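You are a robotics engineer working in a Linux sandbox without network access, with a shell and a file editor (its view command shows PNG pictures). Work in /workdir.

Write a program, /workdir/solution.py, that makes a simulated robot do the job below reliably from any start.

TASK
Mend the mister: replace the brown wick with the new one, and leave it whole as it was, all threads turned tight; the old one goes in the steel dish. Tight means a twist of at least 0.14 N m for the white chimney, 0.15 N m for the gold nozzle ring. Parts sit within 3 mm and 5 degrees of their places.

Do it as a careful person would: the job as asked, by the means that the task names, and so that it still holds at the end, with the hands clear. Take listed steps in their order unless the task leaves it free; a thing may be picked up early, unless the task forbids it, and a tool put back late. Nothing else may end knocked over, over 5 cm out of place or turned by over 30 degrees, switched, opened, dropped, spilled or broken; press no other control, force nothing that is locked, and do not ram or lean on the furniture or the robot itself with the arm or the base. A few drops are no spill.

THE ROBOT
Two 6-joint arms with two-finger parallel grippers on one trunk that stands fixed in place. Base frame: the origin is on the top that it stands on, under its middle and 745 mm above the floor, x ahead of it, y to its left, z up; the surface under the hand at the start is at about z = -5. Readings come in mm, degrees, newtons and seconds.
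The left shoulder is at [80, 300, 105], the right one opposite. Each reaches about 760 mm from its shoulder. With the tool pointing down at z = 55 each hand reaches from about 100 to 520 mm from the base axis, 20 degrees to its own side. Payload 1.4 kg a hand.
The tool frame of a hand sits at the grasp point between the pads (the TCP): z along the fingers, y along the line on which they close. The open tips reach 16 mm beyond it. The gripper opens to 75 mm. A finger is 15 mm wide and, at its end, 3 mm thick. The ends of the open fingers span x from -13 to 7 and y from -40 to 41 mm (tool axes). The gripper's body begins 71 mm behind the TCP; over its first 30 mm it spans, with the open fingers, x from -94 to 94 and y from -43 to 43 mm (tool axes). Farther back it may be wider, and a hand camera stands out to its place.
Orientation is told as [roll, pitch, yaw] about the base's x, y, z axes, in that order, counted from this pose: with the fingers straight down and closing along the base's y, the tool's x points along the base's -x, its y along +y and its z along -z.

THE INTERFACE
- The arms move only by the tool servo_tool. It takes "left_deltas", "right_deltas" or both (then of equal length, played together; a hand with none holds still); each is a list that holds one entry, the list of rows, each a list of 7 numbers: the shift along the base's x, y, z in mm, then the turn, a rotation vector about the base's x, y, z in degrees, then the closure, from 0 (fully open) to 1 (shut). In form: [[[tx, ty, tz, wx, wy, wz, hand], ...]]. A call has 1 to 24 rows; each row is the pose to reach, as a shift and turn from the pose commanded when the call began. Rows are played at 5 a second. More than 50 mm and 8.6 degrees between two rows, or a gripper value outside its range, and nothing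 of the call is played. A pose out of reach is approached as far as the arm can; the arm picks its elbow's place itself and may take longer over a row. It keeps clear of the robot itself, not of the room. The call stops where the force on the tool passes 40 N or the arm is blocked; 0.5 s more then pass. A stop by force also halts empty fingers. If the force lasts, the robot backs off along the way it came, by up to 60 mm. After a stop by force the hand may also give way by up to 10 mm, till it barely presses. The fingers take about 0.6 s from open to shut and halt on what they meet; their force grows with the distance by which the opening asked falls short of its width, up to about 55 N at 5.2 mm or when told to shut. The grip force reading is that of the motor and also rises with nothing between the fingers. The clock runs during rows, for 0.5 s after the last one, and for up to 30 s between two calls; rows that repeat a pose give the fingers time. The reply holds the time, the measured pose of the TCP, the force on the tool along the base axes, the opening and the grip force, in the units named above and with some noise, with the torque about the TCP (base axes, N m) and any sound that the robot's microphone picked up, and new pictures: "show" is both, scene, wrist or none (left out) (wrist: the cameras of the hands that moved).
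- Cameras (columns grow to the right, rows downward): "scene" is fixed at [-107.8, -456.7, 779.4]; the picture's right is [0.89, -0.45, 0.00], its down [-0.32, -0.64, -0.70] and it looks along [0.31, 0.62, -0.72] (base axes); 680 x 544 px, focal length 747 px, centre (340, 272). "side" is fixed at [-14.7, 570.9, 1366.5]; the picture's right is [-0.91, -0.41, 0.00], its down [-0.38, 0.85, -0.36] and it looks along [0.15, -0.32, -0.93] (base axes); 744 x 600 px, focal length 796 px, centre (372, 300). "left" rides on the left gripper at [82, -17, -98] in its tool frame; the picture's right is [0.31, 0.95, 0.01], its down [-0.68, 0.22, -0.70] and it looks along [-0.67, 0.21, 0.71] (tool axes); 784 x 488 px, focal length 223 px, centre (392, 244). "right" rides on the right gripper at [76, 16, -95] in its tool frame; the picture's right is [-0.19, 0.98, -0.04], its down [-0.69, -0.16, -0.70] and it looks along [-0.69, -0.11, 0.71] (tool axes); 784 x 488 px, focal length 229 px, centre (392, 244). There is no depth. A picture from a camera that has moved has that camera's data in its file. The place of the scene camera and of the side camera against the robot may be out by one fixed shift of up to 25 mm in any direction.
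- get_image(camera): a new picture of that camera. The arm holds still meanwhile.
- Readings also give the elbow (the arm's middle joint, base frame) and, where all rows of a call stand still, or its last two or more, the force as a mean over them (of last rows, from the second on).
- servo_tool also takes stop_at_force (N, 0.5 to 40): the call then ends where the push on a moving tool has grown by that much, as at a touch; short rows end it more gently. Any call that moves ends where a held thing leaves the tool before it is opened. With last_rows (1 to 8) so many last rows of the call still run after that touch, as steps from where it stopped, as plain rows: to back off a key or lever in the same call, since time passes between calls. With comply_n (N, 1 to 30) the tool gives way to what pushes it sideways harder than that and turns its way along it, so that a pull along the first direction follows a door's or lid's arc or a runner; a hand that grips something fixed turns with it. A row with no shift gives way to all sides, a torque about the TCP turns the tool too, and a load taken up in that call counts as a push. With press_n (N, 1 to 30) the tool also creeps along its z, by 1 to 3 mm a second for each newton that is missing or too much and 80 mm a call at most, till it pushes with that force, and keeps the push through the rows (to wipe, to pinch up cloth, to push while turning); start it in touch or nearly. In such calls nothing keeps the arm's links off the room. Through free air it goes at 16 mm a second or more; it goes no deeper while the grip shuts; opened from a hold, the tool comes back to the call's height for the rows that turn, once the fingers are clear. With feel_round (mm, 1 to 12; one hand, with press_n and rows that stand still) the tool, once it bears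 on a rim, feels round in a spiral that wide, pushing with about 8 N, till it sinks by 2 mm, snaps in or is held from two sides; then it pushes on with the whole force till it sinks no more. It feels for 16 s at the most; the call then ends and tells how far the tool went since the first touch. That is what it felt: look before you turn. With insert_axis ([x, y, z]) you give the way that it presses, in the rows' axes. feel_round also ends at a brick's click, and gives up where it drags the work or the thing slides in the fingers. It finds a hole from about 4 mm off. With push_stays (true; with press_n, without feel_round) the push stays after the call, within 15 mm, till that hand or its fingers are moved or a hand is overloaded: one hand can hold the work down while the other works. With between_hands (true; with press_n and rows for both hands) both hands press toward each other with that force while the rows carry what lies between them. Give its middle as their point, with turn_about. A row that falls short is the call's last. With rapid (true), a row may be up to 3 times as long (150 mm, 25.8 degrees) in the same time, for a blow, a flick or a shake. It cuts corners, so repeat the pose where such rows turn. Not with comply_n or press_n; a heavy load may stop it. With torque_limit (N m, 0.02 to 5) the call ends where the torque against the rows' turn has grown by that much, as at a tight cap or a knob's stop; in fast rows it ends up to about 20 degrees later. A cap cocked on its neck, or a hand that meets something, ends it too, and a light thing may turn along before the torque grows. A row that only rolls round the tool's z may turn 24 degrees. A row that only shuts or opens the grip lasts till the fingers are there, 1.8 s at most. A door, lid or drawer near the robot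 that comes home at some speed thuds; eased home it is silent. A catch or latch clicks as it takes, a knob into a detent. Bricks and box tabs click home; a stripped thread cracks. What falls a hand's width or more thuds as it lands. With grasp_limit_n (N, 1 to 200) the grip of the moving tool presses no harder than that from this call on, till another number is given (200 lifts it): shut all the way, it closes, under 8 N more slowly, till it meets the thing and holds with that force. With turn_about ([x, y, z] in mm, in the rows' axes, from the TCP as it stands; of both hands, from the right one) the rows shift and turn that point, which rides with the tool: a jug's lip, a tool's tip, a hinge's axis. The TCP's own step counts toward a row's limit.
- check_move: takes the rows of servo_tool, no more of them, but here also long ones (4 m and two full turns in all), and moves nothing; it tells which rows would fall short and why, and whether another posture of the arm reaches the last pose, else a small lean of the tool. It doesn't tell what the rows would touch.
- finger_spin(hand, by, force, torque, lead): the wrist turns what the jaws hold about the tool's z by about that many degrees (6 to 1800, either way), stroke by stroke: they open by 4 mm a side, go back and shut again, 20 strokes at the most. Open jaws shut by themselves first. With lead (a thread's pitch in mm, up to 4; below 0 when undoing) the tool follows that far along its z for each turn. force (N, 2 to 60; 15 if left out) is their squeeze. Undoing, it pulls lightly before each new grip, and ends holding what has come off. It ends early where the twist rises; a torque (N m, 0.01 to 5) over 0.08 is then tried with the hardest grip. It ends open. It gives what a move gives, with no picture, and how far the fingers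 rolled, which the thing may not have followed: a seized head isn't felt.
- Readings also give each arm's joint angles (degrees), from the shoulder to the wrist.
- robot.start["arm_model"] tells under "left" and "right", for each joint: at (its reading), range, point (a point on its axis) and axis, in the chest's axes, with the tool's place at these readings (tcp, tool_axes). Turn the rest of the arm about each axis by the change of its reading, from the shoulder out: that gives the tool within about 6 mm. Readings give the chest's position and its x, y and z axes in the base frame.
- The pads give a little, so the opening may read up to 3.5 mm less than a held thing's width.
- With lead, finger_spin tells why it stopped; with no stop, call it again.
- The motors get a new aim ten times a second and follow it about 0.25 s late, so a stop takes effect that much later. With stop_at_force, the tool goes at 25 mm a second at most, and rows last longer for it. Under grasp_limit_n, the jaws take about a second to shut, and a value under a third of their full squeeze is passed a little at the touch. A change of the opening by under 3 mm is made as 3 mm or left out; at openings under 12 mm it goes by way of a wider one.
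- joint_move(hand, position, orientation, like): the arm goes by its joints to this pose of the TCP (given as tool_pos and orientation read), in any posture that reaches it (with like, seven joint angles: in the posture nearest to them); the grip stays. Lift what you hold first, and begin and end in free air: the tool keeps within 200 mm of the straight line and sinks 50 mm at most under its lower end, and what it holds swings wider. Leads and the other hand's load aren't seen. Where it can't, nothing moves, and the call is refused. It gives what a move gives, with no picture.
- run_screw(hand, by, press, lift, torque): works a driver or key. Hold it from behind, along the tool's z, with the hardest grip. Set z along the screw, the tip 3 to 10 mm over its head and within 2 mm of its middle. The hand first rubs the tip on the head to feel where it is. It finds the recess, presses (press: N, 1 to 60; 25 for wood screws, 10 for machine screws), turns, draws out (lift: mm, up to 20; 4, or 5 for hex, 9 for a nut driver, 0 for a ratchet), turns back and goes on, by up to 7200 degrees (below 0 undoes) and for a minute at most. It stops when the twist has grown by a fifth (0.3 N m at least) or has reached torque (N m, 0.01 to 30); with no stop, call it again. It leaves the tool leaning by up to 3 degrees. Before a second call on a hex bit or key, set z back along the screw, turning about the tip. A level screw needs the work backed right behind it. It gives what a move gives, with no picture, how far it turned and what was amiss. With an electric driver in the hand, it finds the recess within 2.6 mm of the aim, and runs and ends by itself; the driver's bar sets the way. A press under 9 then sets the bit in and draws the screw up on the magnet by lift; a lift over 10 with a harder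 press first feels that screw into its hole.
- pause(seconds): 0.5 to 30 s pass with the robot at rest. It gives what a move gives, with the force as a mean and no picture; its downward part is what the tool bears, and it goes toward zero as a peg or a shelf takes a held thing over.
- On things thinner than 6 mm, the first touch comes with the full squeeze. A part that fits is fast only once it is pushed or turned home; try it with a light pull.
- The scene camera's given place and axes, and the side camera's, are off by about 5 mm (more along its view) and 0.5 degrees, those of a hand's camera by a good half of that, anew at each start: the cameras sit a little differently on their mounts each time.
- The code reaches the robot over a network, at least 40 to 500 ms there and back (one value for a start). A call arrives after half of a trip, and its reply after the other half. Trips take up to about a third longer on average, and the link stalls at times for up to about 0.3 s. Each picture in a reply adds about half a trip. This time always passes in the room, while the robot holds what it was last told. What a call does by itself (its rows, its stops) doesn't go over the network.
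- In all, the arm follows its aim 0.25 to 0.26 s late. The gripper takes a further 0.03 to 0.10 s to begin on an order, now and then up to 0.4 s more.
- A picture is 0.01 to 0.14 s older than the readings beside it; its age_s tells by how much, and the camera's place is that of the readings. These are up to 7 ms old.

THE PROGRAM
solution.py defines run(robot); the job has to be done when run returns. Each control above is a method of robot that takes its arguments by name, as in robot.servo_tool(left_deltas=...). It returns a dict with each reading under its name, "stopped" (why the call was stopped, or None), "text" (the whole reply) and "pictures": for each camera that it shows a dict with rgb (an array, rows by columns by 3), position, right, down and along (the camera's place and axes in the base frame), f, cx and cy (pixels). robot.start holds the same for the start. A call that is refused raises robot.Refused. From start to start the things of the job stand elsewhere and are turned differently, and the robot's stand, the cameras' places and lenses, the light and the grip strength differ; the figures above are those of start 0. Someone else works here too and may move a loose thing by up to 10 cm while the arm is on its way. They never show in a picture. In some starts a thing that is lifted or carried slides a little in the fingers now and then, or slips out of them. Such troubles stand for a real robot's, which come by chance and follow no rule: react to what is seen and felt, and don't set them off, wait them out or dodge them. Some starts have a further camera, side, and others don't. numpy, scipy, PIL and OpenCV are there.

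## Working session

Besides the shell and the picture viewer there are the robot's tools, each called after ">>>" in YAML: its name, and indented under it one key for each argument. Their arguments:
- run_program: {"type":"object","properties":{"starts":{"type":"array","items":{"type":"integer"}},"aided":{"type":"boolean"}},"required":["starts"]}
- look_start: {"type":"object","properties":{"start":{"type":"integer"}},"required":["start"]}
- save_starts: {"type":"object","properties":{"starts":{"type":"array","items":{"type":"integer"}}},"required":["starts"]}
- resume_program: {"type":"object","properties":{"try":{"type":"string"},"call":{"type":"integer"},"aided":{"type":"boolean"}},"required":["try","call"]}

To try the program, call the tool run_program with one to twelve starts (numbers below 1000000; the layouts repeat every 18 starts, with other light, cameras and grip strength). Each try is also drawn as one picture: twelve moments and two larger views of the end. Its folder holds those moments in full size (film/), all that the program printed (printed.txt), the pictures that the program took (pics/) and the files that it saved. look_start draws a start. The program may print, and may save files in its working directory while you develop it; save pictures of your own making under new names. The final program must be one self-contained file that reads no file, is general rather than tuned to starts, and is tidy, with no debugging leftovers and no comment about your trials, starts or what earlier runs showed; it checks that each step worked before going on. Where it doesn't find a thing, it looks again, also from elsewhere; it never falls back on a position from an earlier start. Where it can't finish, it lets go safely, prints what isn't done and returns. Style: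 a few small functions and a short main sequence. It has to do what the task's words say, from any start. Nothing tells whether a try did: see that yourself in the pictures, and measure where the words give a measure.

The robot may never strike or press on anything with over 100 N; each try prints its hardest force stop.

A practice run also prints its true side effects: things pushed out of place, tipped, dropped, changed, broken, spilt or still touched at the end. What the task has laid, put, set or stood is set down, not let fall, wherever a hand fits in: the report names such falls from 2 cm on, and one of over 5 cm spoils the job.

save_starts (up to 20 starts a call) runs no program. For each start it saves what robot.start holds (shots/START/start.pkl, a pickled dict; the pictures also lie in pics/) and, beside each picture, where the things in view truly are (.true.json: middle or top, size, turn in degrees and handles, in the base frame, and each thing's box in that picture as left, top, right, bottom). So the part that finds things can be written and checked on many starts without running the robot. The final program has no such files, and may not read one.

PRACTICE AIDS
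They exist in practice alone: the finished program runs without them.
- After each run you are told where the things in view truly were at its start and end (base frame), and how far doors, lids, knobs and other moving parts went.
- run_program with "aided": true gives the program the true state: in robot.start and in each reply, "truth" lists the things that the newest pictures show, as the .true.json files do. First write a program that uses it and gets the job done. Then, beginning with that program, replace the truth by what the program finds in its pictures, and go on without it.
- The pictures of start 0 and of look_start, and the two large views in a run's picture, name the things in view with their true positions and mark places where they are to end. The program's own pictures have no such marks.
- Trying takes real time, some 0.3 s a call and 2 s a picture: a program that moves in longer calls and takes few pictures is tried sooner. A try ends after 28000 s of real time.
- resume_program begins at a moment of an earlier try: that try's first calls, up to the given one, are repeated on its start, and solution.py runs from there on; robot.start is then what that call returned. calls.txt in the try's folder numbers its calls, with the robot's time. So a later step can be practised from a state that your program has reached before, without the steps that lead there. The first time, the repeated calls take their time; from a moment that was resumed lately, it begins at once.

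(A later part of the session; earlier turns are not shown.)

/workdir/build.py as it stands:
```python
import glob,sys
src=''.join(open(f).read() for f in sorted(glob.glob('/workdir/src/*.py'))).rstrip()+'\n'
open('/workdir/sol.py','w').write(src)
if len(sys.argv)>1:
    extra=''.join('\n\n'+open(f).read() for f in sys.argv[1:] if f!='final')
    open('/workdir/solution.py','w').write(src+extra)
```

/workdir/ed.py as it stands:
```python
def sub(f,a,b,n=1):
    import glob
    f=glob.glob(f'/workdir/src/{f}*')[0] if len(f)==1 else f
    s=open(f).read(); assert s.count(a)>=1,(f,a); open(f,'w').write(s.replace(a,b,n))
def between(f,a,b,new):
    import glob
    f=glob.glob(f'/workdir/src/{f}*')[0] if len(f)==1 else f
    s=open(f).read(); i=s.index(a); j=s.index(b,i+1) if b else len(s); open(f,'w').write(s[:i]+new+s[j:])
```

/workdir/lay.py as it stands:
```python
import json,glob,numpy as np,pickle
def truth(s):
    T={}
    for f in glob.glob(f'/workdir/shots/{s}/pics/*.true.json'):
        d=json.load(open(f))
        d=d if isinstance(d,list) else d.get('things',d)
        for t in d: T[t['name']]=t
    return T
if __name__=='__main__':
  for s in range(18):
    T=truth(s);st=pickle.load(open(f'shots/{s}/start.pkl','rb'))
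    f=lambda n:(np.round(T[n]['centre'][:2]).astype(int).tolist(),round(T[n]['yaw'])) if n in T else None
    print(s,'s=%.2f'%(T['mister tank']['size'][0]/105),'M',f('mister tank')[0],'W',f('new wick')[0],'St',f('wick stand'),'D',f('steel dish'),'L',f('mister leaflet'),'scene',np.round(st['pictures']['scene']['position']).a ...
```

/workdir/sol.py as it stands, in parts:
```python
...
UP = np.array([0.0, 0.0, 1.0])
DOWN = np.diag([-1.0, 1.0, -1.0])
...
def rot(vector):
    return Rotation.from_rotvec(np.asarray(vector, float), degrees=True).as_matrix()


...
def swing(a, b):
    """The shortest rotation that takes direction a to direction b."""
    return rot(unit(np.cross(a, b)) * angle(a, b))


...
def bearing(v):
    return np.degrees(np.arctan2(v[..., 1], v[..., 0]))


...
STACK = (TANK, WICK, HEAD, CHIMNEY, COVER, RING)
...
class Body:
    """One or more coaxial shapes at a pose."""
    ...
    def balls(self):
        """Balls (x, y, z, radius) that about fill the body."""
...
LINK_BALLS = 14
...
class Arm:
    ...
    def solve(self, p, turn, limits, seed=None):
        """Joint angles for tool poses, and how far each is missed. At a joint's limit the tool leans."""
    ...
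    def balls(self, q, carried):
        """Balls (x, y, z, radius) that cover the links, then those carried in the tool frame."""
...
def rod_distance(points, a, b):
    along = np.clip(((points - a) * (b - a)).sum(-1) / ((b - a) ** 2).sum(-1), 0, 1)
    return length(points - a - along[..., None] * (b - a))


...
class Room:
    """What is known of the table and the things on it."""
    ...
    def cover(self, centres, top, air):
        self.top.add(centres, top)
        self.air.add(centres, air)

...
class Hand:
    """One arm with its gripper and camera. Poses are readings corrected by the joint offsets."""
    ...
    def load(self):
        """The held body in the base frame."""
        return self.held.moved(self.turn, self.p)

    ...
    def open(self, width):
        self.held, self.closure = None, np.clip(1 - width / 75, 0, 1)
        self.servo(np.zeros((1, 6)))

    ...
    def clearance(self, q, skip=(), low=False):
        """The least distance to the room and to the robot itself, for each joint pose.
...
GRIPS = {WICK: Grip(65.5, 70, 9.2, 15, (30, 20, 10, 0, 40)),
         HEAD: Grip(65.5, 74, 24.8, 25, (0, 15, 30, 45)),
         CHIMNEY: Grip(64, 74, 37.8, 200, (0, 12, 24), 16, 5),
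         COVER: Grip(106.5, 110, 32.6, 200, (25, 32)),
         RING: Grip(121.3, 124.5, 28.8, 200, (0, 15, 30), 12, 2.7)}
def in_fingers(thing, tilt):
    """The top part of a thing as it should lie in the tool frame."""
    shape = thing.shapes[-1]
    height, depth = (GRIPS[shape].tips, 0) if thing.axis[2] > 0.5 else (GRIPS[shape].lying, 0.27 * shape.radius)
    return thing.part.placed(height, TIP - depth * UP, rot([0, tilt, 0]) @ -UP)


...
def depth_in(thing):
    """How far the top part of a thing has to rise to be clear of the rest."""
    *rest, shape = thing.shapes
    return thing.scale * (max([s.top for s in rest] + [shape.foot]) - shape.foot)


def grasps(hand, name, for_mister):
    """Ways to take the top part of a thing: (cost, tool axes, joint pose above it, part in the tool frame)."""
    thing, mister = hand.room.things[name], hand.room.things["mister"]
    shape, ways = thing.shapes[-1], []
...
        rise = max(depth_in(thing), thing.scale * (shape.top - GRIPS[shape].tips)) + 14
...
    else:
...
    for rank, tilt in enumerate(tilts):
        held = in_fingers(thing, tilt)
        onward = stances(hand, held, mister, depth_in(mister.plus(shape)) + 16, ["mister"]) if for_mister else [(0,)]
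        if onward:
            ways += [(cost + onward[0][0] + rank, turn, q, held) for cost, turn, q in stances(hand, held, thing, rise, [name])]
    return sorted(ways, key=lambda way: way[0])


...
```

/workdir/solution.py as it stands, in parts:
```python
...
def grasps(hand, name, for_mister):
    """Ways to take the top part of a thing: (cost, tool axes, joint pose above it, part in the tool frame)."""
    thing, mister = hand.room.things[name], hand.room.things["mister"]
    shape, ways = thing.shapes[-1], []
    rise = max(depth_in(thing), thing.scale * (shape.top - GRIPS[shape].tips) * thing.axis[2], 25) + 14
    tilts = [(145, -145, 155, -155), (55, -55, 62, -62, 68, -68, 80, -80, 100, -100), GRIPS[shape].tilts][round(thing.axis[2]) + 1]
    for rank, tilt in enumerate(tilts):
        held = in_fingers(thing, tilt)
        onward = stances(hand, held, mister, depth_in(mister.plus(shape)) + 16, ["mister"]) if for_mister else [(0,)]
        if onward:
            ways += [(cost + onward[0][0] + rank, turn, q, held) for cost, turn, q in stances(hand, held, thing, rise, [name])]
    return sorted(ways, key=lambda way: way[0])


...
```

```bash
cd /workdir && python3 - <<'EOF'
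from ed import *
sub('g','''    rise = max(depth_in(thing), thing.scale * (shape.top - GRIPS[shape].tips) * thing.axis[2], 25) + 14
    tilts = [(145, -145, 155, -155), (55, -55, 62, -62, 68, -68, 80, -80, 100, -100), GRIPS[shape].tilts][round(thing.axis[2]) + 1]
''','''    if thing.axis[2] > 0.5:
        rise = max(depth_in(thing), thing.scale * (shape.top - GRIPS[shape].tips)) + 14
        tilts = (0,) if name == "mister" and GRIPS[shape].press else GRIPS[shape].tilts
    else:
        rise = thing.scale * shape.radius + 25
        tilts = (145, -145, 155, -155) if thing.axis[2] < -0.5 else (55, -55, 62, -62, 68, -68, 80, -80, 100, -100)
''')
EOF
python3 build.py; cat > t1.py <<'EOF'
from sol import *
import pickle
from lay import truth
np.set_printoptions(precision=0,suppress=True,linewidth=200)
class F:
    def __init__(s,st): s.start=st
for s in (11,9):
    st=pickle.load(open(f'shots/{s}/start.pkl','rb'));room=Room();L,R=Hand(F(st),'left',room),Hand(F(st),'right',room);L.other=R
    T=truth(s);t=T['mister tank'];sc=t['size'][0]/105;o=np.r_[t['centre'][:2],t['foot_top_z'][0]];room.floor=o[2];room.cover(o,60,170)
    L.width=60
    for shapes,tilt,rise in ((STACK[:5],25,105),(STACK[:5],20,105),(STACK[:4],0,0)):
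        m=Body(shapes,o,UP,sc);held=in_fingers(m,tilt);turns=rot(UP*(bearing(o-L.arm.base)+np.arange(-120,121,20))[:,None])@swing(DOWN@held.axis,UP)@DOWN
        for up in {0,rise}:
            q,miss=L.arm.solve(o-turns@held.origin+up*UP,turns,L.limits);b=L.balls(q);c,r=b[...,:3],b[...,3]
            g1=(rod_distance(c,L.arm.base,c[:,:1])-r-36)[:,LINK_BALLS:];g2=(rod_distance(c,c[:,:1],c[:,5:6])-r-36)[:,LINK_BALLS:]
            print(s,tilt,up,'miss',miss,'\n   base',g1.min(1),'upper',g2.min(1),'ball',g2.argmin(1),'\n   all',L.clearance(q),'j3',q[:,2])
EOF
python3 t1.py | head -16
```

```text
11 25 0 miss [12.  3.  0.  0.  0.  0.  0.  0.  0.  0.  0.  3. 12.] 
   base [63. 61. 61. 65. 43. 19. 17. 40. 73. 65. 61. 61. 63.] upper [61. 58. 59. 65. 35.  1. -2. 31. 72. 65. 59. 58. 61.] ball [ 7  7  7  7 11 11 11 11 11  3  3  3  3] 
   all [ 29.  26.  13.  -9. -28. -38. -36. -25.  -8.  11.  30.  38.  32.] j3 [121. 122. 123. 127. 129. 131. 132. 131. 129. 127. 123. 122. 121.]
11 25 105 miss [36. 37. 20. 12.  4.  0.  0.  0.  4. 12. 20. 37. 36.] 
   base [105. 130. 116. 121. 125. 121. 120. 131. 127. 121. 116. 130. 105.] upper [ 99. 112. 104.  99.  68.  43.  43.  70. 105. 112. 104. 112.  99.] ball [ 7  7  7 11 11 11 11 11 11  3  3  3  3] 
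   all [-44.  -6. -25. -19. -12.  -8.  -7.   2.   2.  -6. -16. -27. -38.] j3 [112. 104. 107. 105. 103. 103. 103. 103. 103. 105. 107. 104. 112.]
11 20 0 miss [8. 0. 0. 0. 0. 0. 0. 0. 0. 0. 0. 0. 8.] 
   base [63. 62. 62. 68. 51. 30. 29. 49. 77. 68. 62. 62. 63.] upper [61. 59. 61. 67. 37.  6.  5. 36. 75. 67. 61. 59. 61.] ball [ 7  7  7  7 11 11 11 11 11  3  3  3  3] 
   all [ 28.  28.  13.  -1. -12. -18. -18. -13.  -3.  10.  23.  36.  28.] j3 [122. 121. 123. 125. 127. 129. 129. 129. 127. 125. 123. 121. 122.]
11 20 105 miss [33. 35. 19. 13.  7.  2.  1.  2.  7. 13. 19. 35. 33.] 
   base [106. 129. 116. 121. 127. 127. 130. 135. 127. 121. 116. 129. 106.] upper [ 99. 111. 104.  98.  66.  42.  42.  68. 103. 112. 104. 111.  99.] ball [ 7  7  7 11 11 11 11 11 11  3  3  3  3] 
   all [-43.  -1. -19. -12.  -5.   2.   7.   6.   1.  -8. -19. -30. -42.] j3 [112. 104. 106. 104. 102. 101. 101. 101. 102. 104. 106. 104. 112.]
11 0 0 miss [0. 0. 0. 0. 0. 0. 0. 0. 0. 0. 0. 0. 0.] 
   base [38. 40. 50. 64. 49. 35. 38. 55. 80. 64. 50. 40. 38.] upper [38. 40. 50. 60. 29.  8. 11. 35. 67. 64. 50. 40. 38.] ball [ 7  7  7 11 11 11 11 11 11  3  3  3  3] 
   all [20. 33. 43. 52. 29.  8. 11. 35. 52. 41. 28. 12. -3.] j3 [136. 134. 132. 130. 128. 127. 127. 127. 128. 130. 132. 134. 136.]
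9 25 0 miss [12.  3.  0.  0.  0.  0.  0.  0.  0.  0.  0.  3. 12.] 
```

```bash
cd /workdir && ls -la && wc -l src/*.py
```

```text
total 7636
drwxr-xr-x  8 agent agent    4096 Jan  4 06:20 .
drwxr-xr-x 22 root  root     4096 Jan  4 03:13 ..
-rw-r--r--  1 agent agent     296 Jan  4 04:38 build.py
-rw-r--r--  1 agent agent     883 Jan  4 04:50 dev_balls.py
-rw-r--r--  1 agent agent    6197 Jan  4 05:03 dev_bundle.py
-rw-r--r--  1 agent agent    1231 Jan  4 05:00 dev_cal.py
-rw-r--r--  1 agent agent    1001 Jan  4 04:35 dev_edges.py
-rw-r--r--  1 agent agent    1535 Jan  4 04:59 dev_err.py
-rw-r--r--  1 agent agent    1195 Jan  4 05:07 dev_find.py
-rw-r--r--  1 agent agent    1430 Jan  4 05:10 dev_find2.py
-rw-r--r--  1 agent agent    2079 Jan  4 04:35 dev_fingers.py
-rw-r--r--  1 agent agent     589 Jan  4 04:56 dev_lag.py
-rw-r--r--  1 agent agent     995 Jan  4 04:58 dev_lag2.py
-rw-r--r--  1 agent agent     639 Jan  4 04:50 dev_leaf.py
-rw-r--r--  1 agent agent     515 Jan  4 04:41 dev_list.py
-rw-r--r--  1 agent agent     461 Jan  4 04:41 dev_mask.py
-rw-r--r--  1 agent agent    3659 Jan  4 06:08 dev_plan.py
-rw-r--r--  1 agent agent    1474 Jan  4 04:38 dev_prof.py
-rw-r--r--  1 agent agent     730 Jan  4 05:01 dev_scale.py
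-rw-r--r--  1 agent agent     509 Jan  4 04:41 dev_zoom.py
-rw-r--r--  1 agent agent    1980 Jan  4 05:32 dv.py
-rw-r--r--  1 agent agent     390 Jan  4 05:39 ed.py
drwxr-xr-x  2 agent agent    4096 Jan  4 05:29 exp
-rw-r--r--  1 agent agent     657 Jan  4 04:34 fr.py
-rw-r--r--  1 agent agent    1376 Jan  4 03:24 kin.py
-rw-r--r--  1 agent agent     716 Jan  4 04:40 lay.py
-rw-r--r--  1 agent agent   12736 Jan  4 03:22 layouts.txt
-rw-r--r--  1 agent agent  907598 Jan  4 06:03 m1.png
-rw-r--r--  1 agent agent 4964472 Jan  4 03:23 m2.png
-rw-r--r--  1 agent agent 1548713 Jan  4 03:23 m3.png
-rw-r--r--  1 agent agent     602 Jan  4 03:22 montage.py
-rw-r--r--  1 agent agent    2500 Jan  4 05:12 o0.txt
-rw-r--r--  1 agent agent    2413 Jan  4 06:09 o1.txt
-rw-r--r--  1 agent agent    1858 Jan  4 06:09 o2.txt
drwxr-xr-x  2 agent agent    4096 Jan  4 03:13 pics
-rw-r--r--  1 agent agent     557 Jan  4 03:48 pr.py
-rw-r--r--  1 agent agent   36284 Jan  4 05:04 rows.pkl
drwxr-xr-x 21 agent agent    4096 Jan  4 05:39 runs
drwxr-xr-x 20 agent agent    4096 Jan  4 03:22 shots
-rw-r--r--  1 agent agent   77935 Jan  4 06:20 sol.py
-rw-r--r--  1 agent agent   85804 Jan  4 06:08 solution.py
drwxr-xr-x  2 agent agent    4096 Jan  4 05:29 src
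drwxr-xr-x  3 agent agent    4096 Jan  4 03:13 start0
-rw-r--r--  1 agent agent    1100 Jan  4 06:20 t1.py
-rw-r--r--  1 agent agent    1602 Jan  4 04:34 viz.py
   73 src/a_head.py
  149 src/b_shapes.py
  224 src/c_vision.py
  138 src/d_arm.py
  221 src/e_hand.py
  324 src/f_find.py
  531 src/g_job.py
 1660 total
```

```bash
cd /workdir && cat src/a_head.py src/b_shapes.py src/c_vision.py
```

```text
"""Change the wick of the oil mister.

The mister is taken apart (ring, cover, chimney, mist head, wick), the parts are stood on the
table, the wicks are swapped and everything is put back. Each round part is found by fitting
its outline to the hand camera's picture. Lengths are in mm, angles in degrees.
"""
from contextlib import contextmanager, suppress
from dataclasses import dataclass, replace
from functools import cached_property
from itertools import product

import cv2
import numpy as np
from scipy.interpolate import PchipInterpolator
from scipy.optimize import least_squares
from scipy.spatial.distance import cdist
from scipy.spatial.transform import Rotation

UP = np.array([0.0, 0.0, 1.0])
DOWN = np.diag([-1.0, 1.0, -1.0])
RANDOM = np.random.default_rng(0)


class Failed(Exception):
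    """A step could not be done."""


class Slipped(Exception):
    """A part has left the fingers."""


def length(v):
    return np.linalg.norm(v, axis=-1)


def unit(v):
    return v / np.maximum(length(v), 1e-9)[..., None]


def rot(vector):
    return Rotation.from_rotvec(np.asarray(vector, float), degrees=True).as_matrix()


def rotvec(matrix):
    return Rotation.from_matrix(matrix).as_rotvec(degrees=True)


def angle(a, b):
    return np.degrees(np.arctan2(np.linalg.norm(np.cross(a, b)), np.dot(a, b)))


def swing(a, b):
    """The shortest rotation that takes direction a to direction b."""
    return rot(unit(np.cross(a, b)) * angle(a, b))


def heading(degrees):
    return rot(np.multiply.outer(degrees, UP))[..., 0]


def bearing(v):
    return np.degrees(np.arctan2(v[..., 1], v[..., 0]))


def random_turns(n, lean):
    """Rotations with any heading that lean by about that much."""
    return rot(UP * RANDOM.uniform(-180, 180, (n, 1))) @ rot(RANDOM.normal(0, lean, (n, 3)) * [1, 1, 0])


def grid(*axes):
    return np.stack(np.meshgrid(*axes, indexing="ij"), -1).reshape(-1, len(axes))


# ---------------------------------------------------------------- shapes

@dataclass(frozen=True)
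class Shape:
    """A turned part at scale 1: (radius, height) along its outside, then inward over its top.

    Heights are those in the assembled mister, so assembled parts share one origin.
    """
    name: str
    profile: tuple
    rims: tuple  # the corners of the profile that show as lines

    @property
    def foot(self):
        return self.profile[0][1]

    @property
    def top(self):
        return self.profile[-1][1]

    @property
    def radius(self):
        return max(r for r, _ in self.profile)

    @cached_property
    def samples(self):
        """Points (radius, height, angle) round the rims, and (radius, height, slope) up the flanks."""
        corners = np.array(self.profile, float)
        rims = [grid([r], [z], np.arange(0.5, n) * 2 * np.pi / n)
                for r, z in corners[list(self.rims)] for n in [int(5 * r) + 12]]
        flanks = []
        for a, b in zip(corners, corners[1:]):
            n = int(b[1] - a[1]) + 1
            if b[1] > a[1] and (n > 2 or len(corners) > 20):
                along = a + (b - a) * np.arange(0.5, n)[:, None] / n
                flanks.append(np.c_[along, np.full(n, (b[0] - a[0]) / (b[1] - a[1]))])
        return np.vstack(rims), np.vstack(flanks)


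def smooth(*corners):
    r, z = np.transpose(corners)
    fine = np.linspace(z[0], z[-1], 240)
    return tuple(zip(PchipInterpolator(z, r)(fine), fine))


TANK = Shape("tank", ((49, 0), (52.5, 3.4), (52.5, 44), (46.2, 44), (46.2, 48.6), (13.8, 48.6), (13.8, 60.5), (7, 60.5)),
             (1, 2, 3, 4, 5, 6, 7))
WICK = Shape("wick", ((3.6, 11.3), (4.6, 12.5), (4.6, 75.8), (3.6, 77)), (0, 3))
HEAD = Shape("mist head", ((12.4, 60.7), (12.4, 82.2), (11, 83.6), (8.4, 83.6)), (0, 1, 3))
CHIMNEY = Shape("chimney", ((18.9, 48.8), (18.9, 84.4), (8.5, 90.3), (8.5, 124.5), (6.3, 126.4), (3.6, 126.4)),
                (0, 1, 2, 3, 5))
DOME = smooth((52.3, 43.8), (51.8, 56), (50.1, 66), (45.7, 76), (39.4, 85), (30, 93), (21.5, 99.5), (16.3, 102.8))
COVER = Shape("cover", DOME + ((16.3, 116.8), (9, 116.8)), (0, -3, -2, -1))
RING = Shape("nozzle ring", ((14.4, 116.8), (14.4, 130), (9, 130)), (0, 1, 2))
STACK = (TANK, WICK, HEAD, CHIMNEY, COVER, RING)
STAND = Shape("stand", ((80, 3), (80, 30)), ())  # the room that the stand takes up round its wick

# Outline of an open finger in the tool frame, y counted from its pad.
FINGER = np.array([[-31.8, -0.15, -20], [-5.7, -0.15, 14.9], [6.2, -0.15, 14.4], [6.2, 2.3, 14.4],
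                   [6.8, 6.7, -13], [6.8, 16.5, -36]])


@dataclass
class Body:
    """One or more coaxial shapes at a pose."""
    shapes: tuple
    origin: np.ndarray
    axis: np.ndarray
    scale: float

    def at(self, height):
        return self.origin + self.axis * self.scale * height

    @property
    def middle(self):
        return self.at((self.shapes[0].foot + self.shapes[-1].top) / 2)

    @property
    def foot(self):
        return self.at(self.shapes[0].foot)

    @property
    def top(self):
        return self.at(max(shape.top for shape in self.shapes))

    @property
    def part(self):
        """The topmost shape alone."""
        return replace(self, shapes=self.shapes[-1:])

    @property
    def rest(self):
        return replace(self, shapes=self.shapes[:-1])

    def plus(self, shape):
        return replace(self, shapes=self.shapes + (shape,))

    def shifted(self, shift, by=(0, 0, 0)):
        """The same body shifted, and turned about its middle."""
        return self.moved(rot(by), self.middle + shift - rot(by) @ self.middle)

    def placed(self, height, point, axis=None):
        """The same body with the given height of its axis at the given point."""
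        axis = self.axis if axis is None else axis
        return replace(self, origin=point - axis * self.scale * height, axis=axis)

    def moved(self, turn, shift):
        return replace(self, origin=turn @ self.origin + shift, axis=turn @ self.axis)

    def local(self, points):
        """Radius and height of points, at scale 1."""
        d = (points - self.origin) / self.scale
        z = d @ self.axis
        return np.sqrt(np.maximum((d * d).sum(-1) - z * z, 0)), z

    def holds(self, points, margin=-0.3):
        r, z = self.local(points)
        inside = np.zeros(z.shape, bool)
        for shape in self.shapes:
            rs, zs = np.array(shape.profile).T
            inside |= r < np.interp(z, zs + 1e-4 * np.arange(len(zs)), rs, left=-99, right=-99) + margin
        return inside

    def balls(self):
        """Balls (x, y, z, radius) that about fill the body."""
        balls = []
        for shape in self.shapes:
            r = min(shape.radius, (shape.top - shape.foot) / 2, 18.8)
            ring = [heading(a) * (shape.radius - r) for a in range(0, 360, 45)] if shape.radius > r + 2 else [0 * UP]
            for z in np.linspace(shape.foot + r, shape.top - r, 2 + int((shape.top - shape.foot) / 30)):
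                balls += [[*(self.at(z) + self.scale * swing(UP, self.axis) @ out), self.scale * r] for out in ring]
        return np.array(balls)

    def outline(self, eye):
        """Points on the rims and flanks as seen from eye, with their tangents."""
        (far,), (high,) = self.local(eye[None])
        u = unit(eye - self.at(high) + 1e-6)
        v = np.cross(self.axis, u)
        rows = []
        for rims, flanks in (shape.samples for shape in self.shapes if shape.rims):
            r, z, slope = flanks.T
            cos = (r + slope * (high - z)) / max(far, 1e-6)
            rows += [rims] + [np.c_[r, z, side * np.arccos(np.clip(cos, -1, 1))][np.abs(cos) < 1] for side in (1, -1)]
        r, z, t = np.vstack(rows).T[:, :, None]
        points = self.origin + self.scale * (r * (np.cos(t) * u + np.sin(t) * v) + z * self.axis)
        bare = ~self.holds(points + unit(eye - points), -1)
        return points[bare], (np.cos(t) * v - np.sin(t) * u)[bare]


# ---------------------------------------------------------------- pictures and outline fitting

CELL = 3.0
FOUND = 0.55  # the share of an outline that has to show


class View:
    """A picture with its camera. Pixels marked in `hidden` are left out of every fit."""

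    def __init__(self, picture):
        self.rgb = np.asarray(picture["rgb"], np.float32)
        self.eye = np.array(picture["position"], float)
        self.axes = np.array([picture[k] for k in ("right", "down", "along")], float)
        self.f, self.centre = picture["f"], np.array([picture["cx"], picture["cy"]]) - 0.5
        self.tone = cv2.GaussianBlur(np.log(self.rgb + 25), (0, 0), 0.6)
        self.hidden = np.zeros(self.rgb.shape[:2], np.uint8)
        self.maps = {}

    def project(self, points):
        d = (points - self.eye) @ self.axes.T
        return self.centre + self.f * d[..., :2] / np.maximum(d[..., 2:], 1e-3)

    def ground(self, uv, z):
        """Where the rays through pixels meet the level z."""
        uv = (np.asarray(uv, float) - self.centre) / self.f
        ray = uv @ self.axes[:2] + self.axes[2]
        return self.eye + ray * (z - self.eye[2]) / np.minimum(ray[..., 2:], -1e-3)

    def normals(self, points, tangents):
        t = unit(self.project(points + 0.05 * tangents) - self.project(points))
        return np.stack([t[..., 1], -t[..., 0]], -1)

    def read(self, image, uv):
        """Nearest pixel values, and whether each pixel is in sight."""
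        h, w = self.hidden.shape
        u, v = np.moveaxis(np.clip(uv + 0.5, 0, [w - 1, h - 1]).astype(np.int32), -1, 0)
        return image[v, u], (u > 2) & (u < w - 3) & (v > 2) & (v < h - 3) & (self.hidden[v, u] == 0)

    def hide(self, points, grow=2):
        """Mark the convex hull of points as hidden."""
        points = points[(points - self.eye) @ self.axes[2] > 5]
        if len(points) > 2:
            hull = cv2.convexHull(np.clip(self.project(points), -9000, 9000).round().astype(np.int32))
            cv2.fillConvexPoly(self.hidden, hull, 1)
            cv2.polylines(self.hidden, [hull], True, 1, 2 * grow + 1)

    def hide_balls(self, balls):
        for *centre, radius in balls:
            self.hide(centre + radius * unit(grid(*[(-1, 0, 1)] * 3)))

    def overhead(self, z):
        """The picture laid flat on level z, as seen from far above, CELL mm to a pixel."""
        top = View({"rgb": np.zeros((500, 500, 3)), "position": [150, 0, z + 1e5], "right": [1, 0, 0],
                    "down": [0, -1, 0], "along": -UP, "f": 1e5 / CELL, "cx": 250, "cy": 250})
        uv = self.project(top.ground(grid(np.arange(500), np.arange(500))[:, ::-1], z)).reshape(500, 500, 2)
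        soft = cv2.GaussianBlur(self.tone, (0, 0), 0.7)
        top.tone = cv2.remap(soft, np.float32(np.clip(uv, -9, 9000)), None, cv2.INTER_LINEAR, borderMode=cv2.BORDER_REPLICATE)
        top.hidden = np.uint8(~self.read(self.hidden, uv)[1])
        return top

    @cached_property
    def colours(self):
        """Darkness and warmth, blurred."""
        tone = cv2.GaussianBlur(self.tone, (0, 0), 5)
        return np.dstack([-tone.mean(2), 1.5 * (tone[..., 0] - tone[..., 2])])

    def edge_map(self, blur):
        """Edge strength (0 to 1) along the doubled angle of the gradient."""
        if blur not in self.maps:
            gx, gy = (cv2.Sobel(self.tone, cv2.CV_32F, *d, scale=1 / 8) for d in ((1, 0), (0, 1)))
            xx, yy, xy = (gx * gx).sum(2), (gy * gy).sum(2), (gx * gy).sum(2)
            floor = 4 * np.median((xx + yy)[self.hidden == 0][::7].tolist() + [0]) + 0.03 ** 2
            field = np.dstack([xx - yy, 2 * xy]) / (xx + yy + floor)[..., None]
            self.maps[blur] = cv2.GaussianBlur(field, (0, 0), blur)
        return self.maps[blur]

    def match(self, uv, normals, blur):
        """Mean agreement of the picture's edges with sets of outline pixels (last axis but one)."""
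        field, seen = self.read(self.edge_map(blur), uv)
        nx, ny = normals[..., 0], normals[..., 1]
        agree = field[..., 0] * (nx * nx - ny * ny) + field[..., 1] * 2 * nx * ny
        return (agree * seen).sum(-1) / np.maximum(seen.sum(-1), 0.6 * seen.shape[-1])

    def snap(self, uv, normals, reach, brighter=False):
        """Distance along each normal to the best edge within reach, and its strength."""
        t = np.arange(-reach - 1, reach + 1.01, 0.5)
        line = uv[:, None] + t[:, None] * normals[:, None]
        beside = (normals[:, ::-1] * [-1, 1])[:, None]
        values = sum(cv2.remap(self.tone, (line + k * beside).astype(np.float32), None, cv2.INTER_CUBIC,
                               borderMode=cv2.BORDER_REPLICATE) for k in (-1, 0, 1)) / 3
        slope = values[:, 2:] - values[:, :-2]
        g = np.maximum(slope.mean(2), 0) * 1.7 if brighter else np.linalg.norm(slope, axis=2)
        peak = (g[:, 1:-1] >= g[:, :-2]) & (g[:, 1:-1] > g[:, 2:])
        k = (peak * np.sqrt(g[:, 1:-1]) * np.exp(-0.5 * (t[2:-2] / reach) ** 2)).argmax(1)
        i = np.arange(len(uv))
        a, b, c = g[i, k], g[i, k + 1], g[i, k + 2]
        return t[k + 2] + 0.25 * np.clip((a - c) / np.minimum(a - 2 * b + c, -1e-9), -1, 1), b * peak[i, k]

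    def outline(self, body, others=(), gap=2.5):
        """Outline points, about gap pixels apart, that neither the body nor the others hide, with normals."""
        points, tangents = body.outline(self.eye)
        keep = np.unique(np.floor(self.project(points) / gap) @ [1, 1e5], return_index=True)[1]
        points, tangents = points[keep], tangents[keep]
        ray = points[:, None] + np.geomspace(1.5, 120, 26)[:, None] * unit(self.eye - points)[:, None]
        free = ~body.holds(ray).any(1)
        for other in others:
            free &= ~other.holds(ray, 1.0).any(1)
        return points[free], self.normals(points[free], tangents[free])

    def pull(self, points, normals, reach, brighter=False):
        """Per outline point in sight: pixels to its edge, weight, and pixels per mm of shift."""
        uv = self.project(points)
        seen = self.read(self.hidden, uv)[1]
        if seen.sum() < 8:
            return np.zeros((0, 3)), np.zeros(0), np.zeros(0), np.zeros((0, 3))
        points, normals, uv = points[seen], normals[seen], uv[seen]
        miss, strength = self.snap(uv, normals, reach, brighter)
        slope = np.stack([((self.project(points + 0.1 * e) - uv) * normals).sum(1) for e in np.eye(3)], 1)
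        return points, miss, np.clip((strength - 0.015) / 0.08, 0, 1), 10 * slope


def robust_step(jacobian, miss, weight, reach, prior, offset):
    """One step of reweighted least squares; `prior` rows pull `offset` towards zero."""
    step = np.zeros(jacobian.shape[1])
    for _ in range(4):
        w = weight / (1 + ((miss - jacobian @ step) / (0.15 + 0.25 * reach)) ** 2) ** 2
        info = jacobian.T * w @ jacobian + prior.T @ prior
        step = np.linalg.solve(info, jacobian.T * w @ miss - prior.T @ offset)
    return step


def refine(view, body, guess, slack, lean, others):
    """Fit a body to a picture's edges; slack (mm, per axis) and lean tie it to the guess.

    Returns the share of its outline that was found, less the strain on that tie, and the body.
    """
    prior = np.zeros((6, 6))
    prior[:3, :3], prior[3:, 3:] = slack, np.eye(3) / np.radians(lean)
    for reach in (3, 2.5, 2, 1.5, 1.5):
        points, miss, weight, slope = view.pull(*view.outline(body, others), reach)
        if len(points) == 0:
            return 0.0, guess
        offset = prior @ np.r_[body.middle - guess.middle, np.cross(guess.axis, body.axis)]
        step = robust_step(np.c_[slope, np.cross(points - body.middle, slope)], miss, weight, reach, prior, offset)
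        body = body.shifted(step[:3], np.degrees(step[3:]))
    found = (np.abs(miss) < 0.9) * np.minimum(2 * weight, 1)
    return found.sum() / max(len(found), 30) - 0.004 * offset @ offset, body


def sweep(view, body, radius, others):
    """The likeliest places for a body within radius of where it is, on its own level."""
    step = max(2.0, 2 * np.linalg.norm(body.middle - view.eye) / view.f)
    fine = grid(*[np.arange(-6, 7) * step] * 2, [0])
    n = int(radius / (13 * step) + 0.5)
    found = []
    for patch in grid(*[np.arange(-n, n + 1) * 13 * step] * 2, [0]):
        points, normals = view.outline(body.shifted(patch), others, 4)
        if len(points) > 8:
            score = view.match(view.project(points + fine[:, None]), normals, 2)
            found.append((score.max(), patch + fine[score.argmax()]))
    return [body.shifted(shift) for _, shift in sorted(found, key=lambda f: -f[0])[:3]]


def locate(view, guess, slack=(6, 6, 4), lean=2.0, others=(), axes=np.eye(3), radius=0):
    """Find a body near a guess, or up to radius beside it: (share of the outline found, body)."""
    tie = axes.T / np.array(slack, float)[:, None]
    fits = [(0.0, guess)]
    for start in sweep(view, guess, radius, others) if radius else [guess]:
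        points, normals = view.outline(start, others, 3.5)
        if len(points) < 8:
            continue
        ray, depth = unit(start.middle - view.eye), np.linalg.norm(start.middle - view.eye)
        across = swing(view.axes[2], ray) @ view.axes[:2].T * 1.5 * depth / view.f
        n = min(int(2 * max(slack) / np.linalg.norm(across[:, 0])) + 1, 9)
        shifts = grid(*[np.arange(-n, n + 1)] * 2) @ across.T
        moves = view.project(start.middle + shifts) - view.project(start.middle)
        leans = grid(*[np.linspace(-1.5, 1.5, 1 + 2 * int(lean / 2)) * lean * (lean >= 2)] * 2) @ swing(UP, start.axis)[:, :2].T
        tries = []
        for by in leans:
            for along in np.arange(-2, 3) * min(slack):
                uv = view.project((points - start.middle) @ rot(by).T + start.middle + along * ray)
                score = view.match(uv + moves[:, None], normals, 1.2)
                score -= 0.004 * (((shifts + along * ray) @ tie.T) ** 2).sum(1) + 0.004 * by @ by / lean ** 2
                tries.append((score.max(), start.shifted(shifts[score.argmax()] + along * ray, by)))
        fits += [refine(view, body, start, tie, lean, others) for _, body in sorted(tries, key=lambda t: -t[0])[:5]]
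    return max(fits, key=lambda f: f[0])


def finger_outline(width):
    points, tangents = [], []
    for side in (1, -1):
        corners = (FINGER + [0, width / 2, 0]) * [1, side, 1]
        for a, b, n in zip(corners, corners[1:], (12, 4, 2, 10, 10)):
            points.append(a + (b - a) * np.linspace(0, 1, n + 2)[1:-1, None])
            tangents.append(np.tile(side * unit(b - a), (n, 1)))
    return np.vstack(points), np.vstack(tangents)


def mount_error(view, tool, turn, width):
    """How far a hand camera sits from its given place (tool axes), from its open fingers."""
    points, tangents = finger_outline(width)
    points, tangents = points @ turn.T + tool, tangents @ turn.T
    normals = view.normals(points, tangents)
    shifts = grid(*[np.arange(-9, 9.1, 1.5)] * 3)
    uv = view.project(points + shifts[:, None])
    grey = view.tone.mean(2)
    contrast = view.read(grey, uv + 2 * normals)[0] - view.read(grey, uv - 2 * normals)[0]
    shift = shifts[np.minimum(contrast, 0.4).mean(1).argmax()]
    for reach in (4, 3, 2, 1.5):
        _, miss, weight, slope = view.pull(points + shift, normals, reach, brighter=True)
        shift = shift + robust_step(slope, miss, weight, reach, np.eye(3) / 8, shift / 8)
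    return -shift @ turn


def hide_hand(view, tool, turn, width):
    back = [[-27, 6.7, -13], [-27, 0, -13], [6.8, 0, -13]]
    tip = np.vstack([FINGER[1:5], [[-5.7, 2.3, 14.9]], back])
    root = np.vstack([FINGER[4:5], back, grid([-70, 8], [0, 30], [-56])])
    for piece in (tip, root):
        for side in (1, -1):
            view.hide((piece + [0, width / 2, 0]) * [1, side, 1] @ turn.T + tool)
    view.hide(grid([-90, -5], [-48, 48], [-62, -130]) @ turn.T + tool)
```

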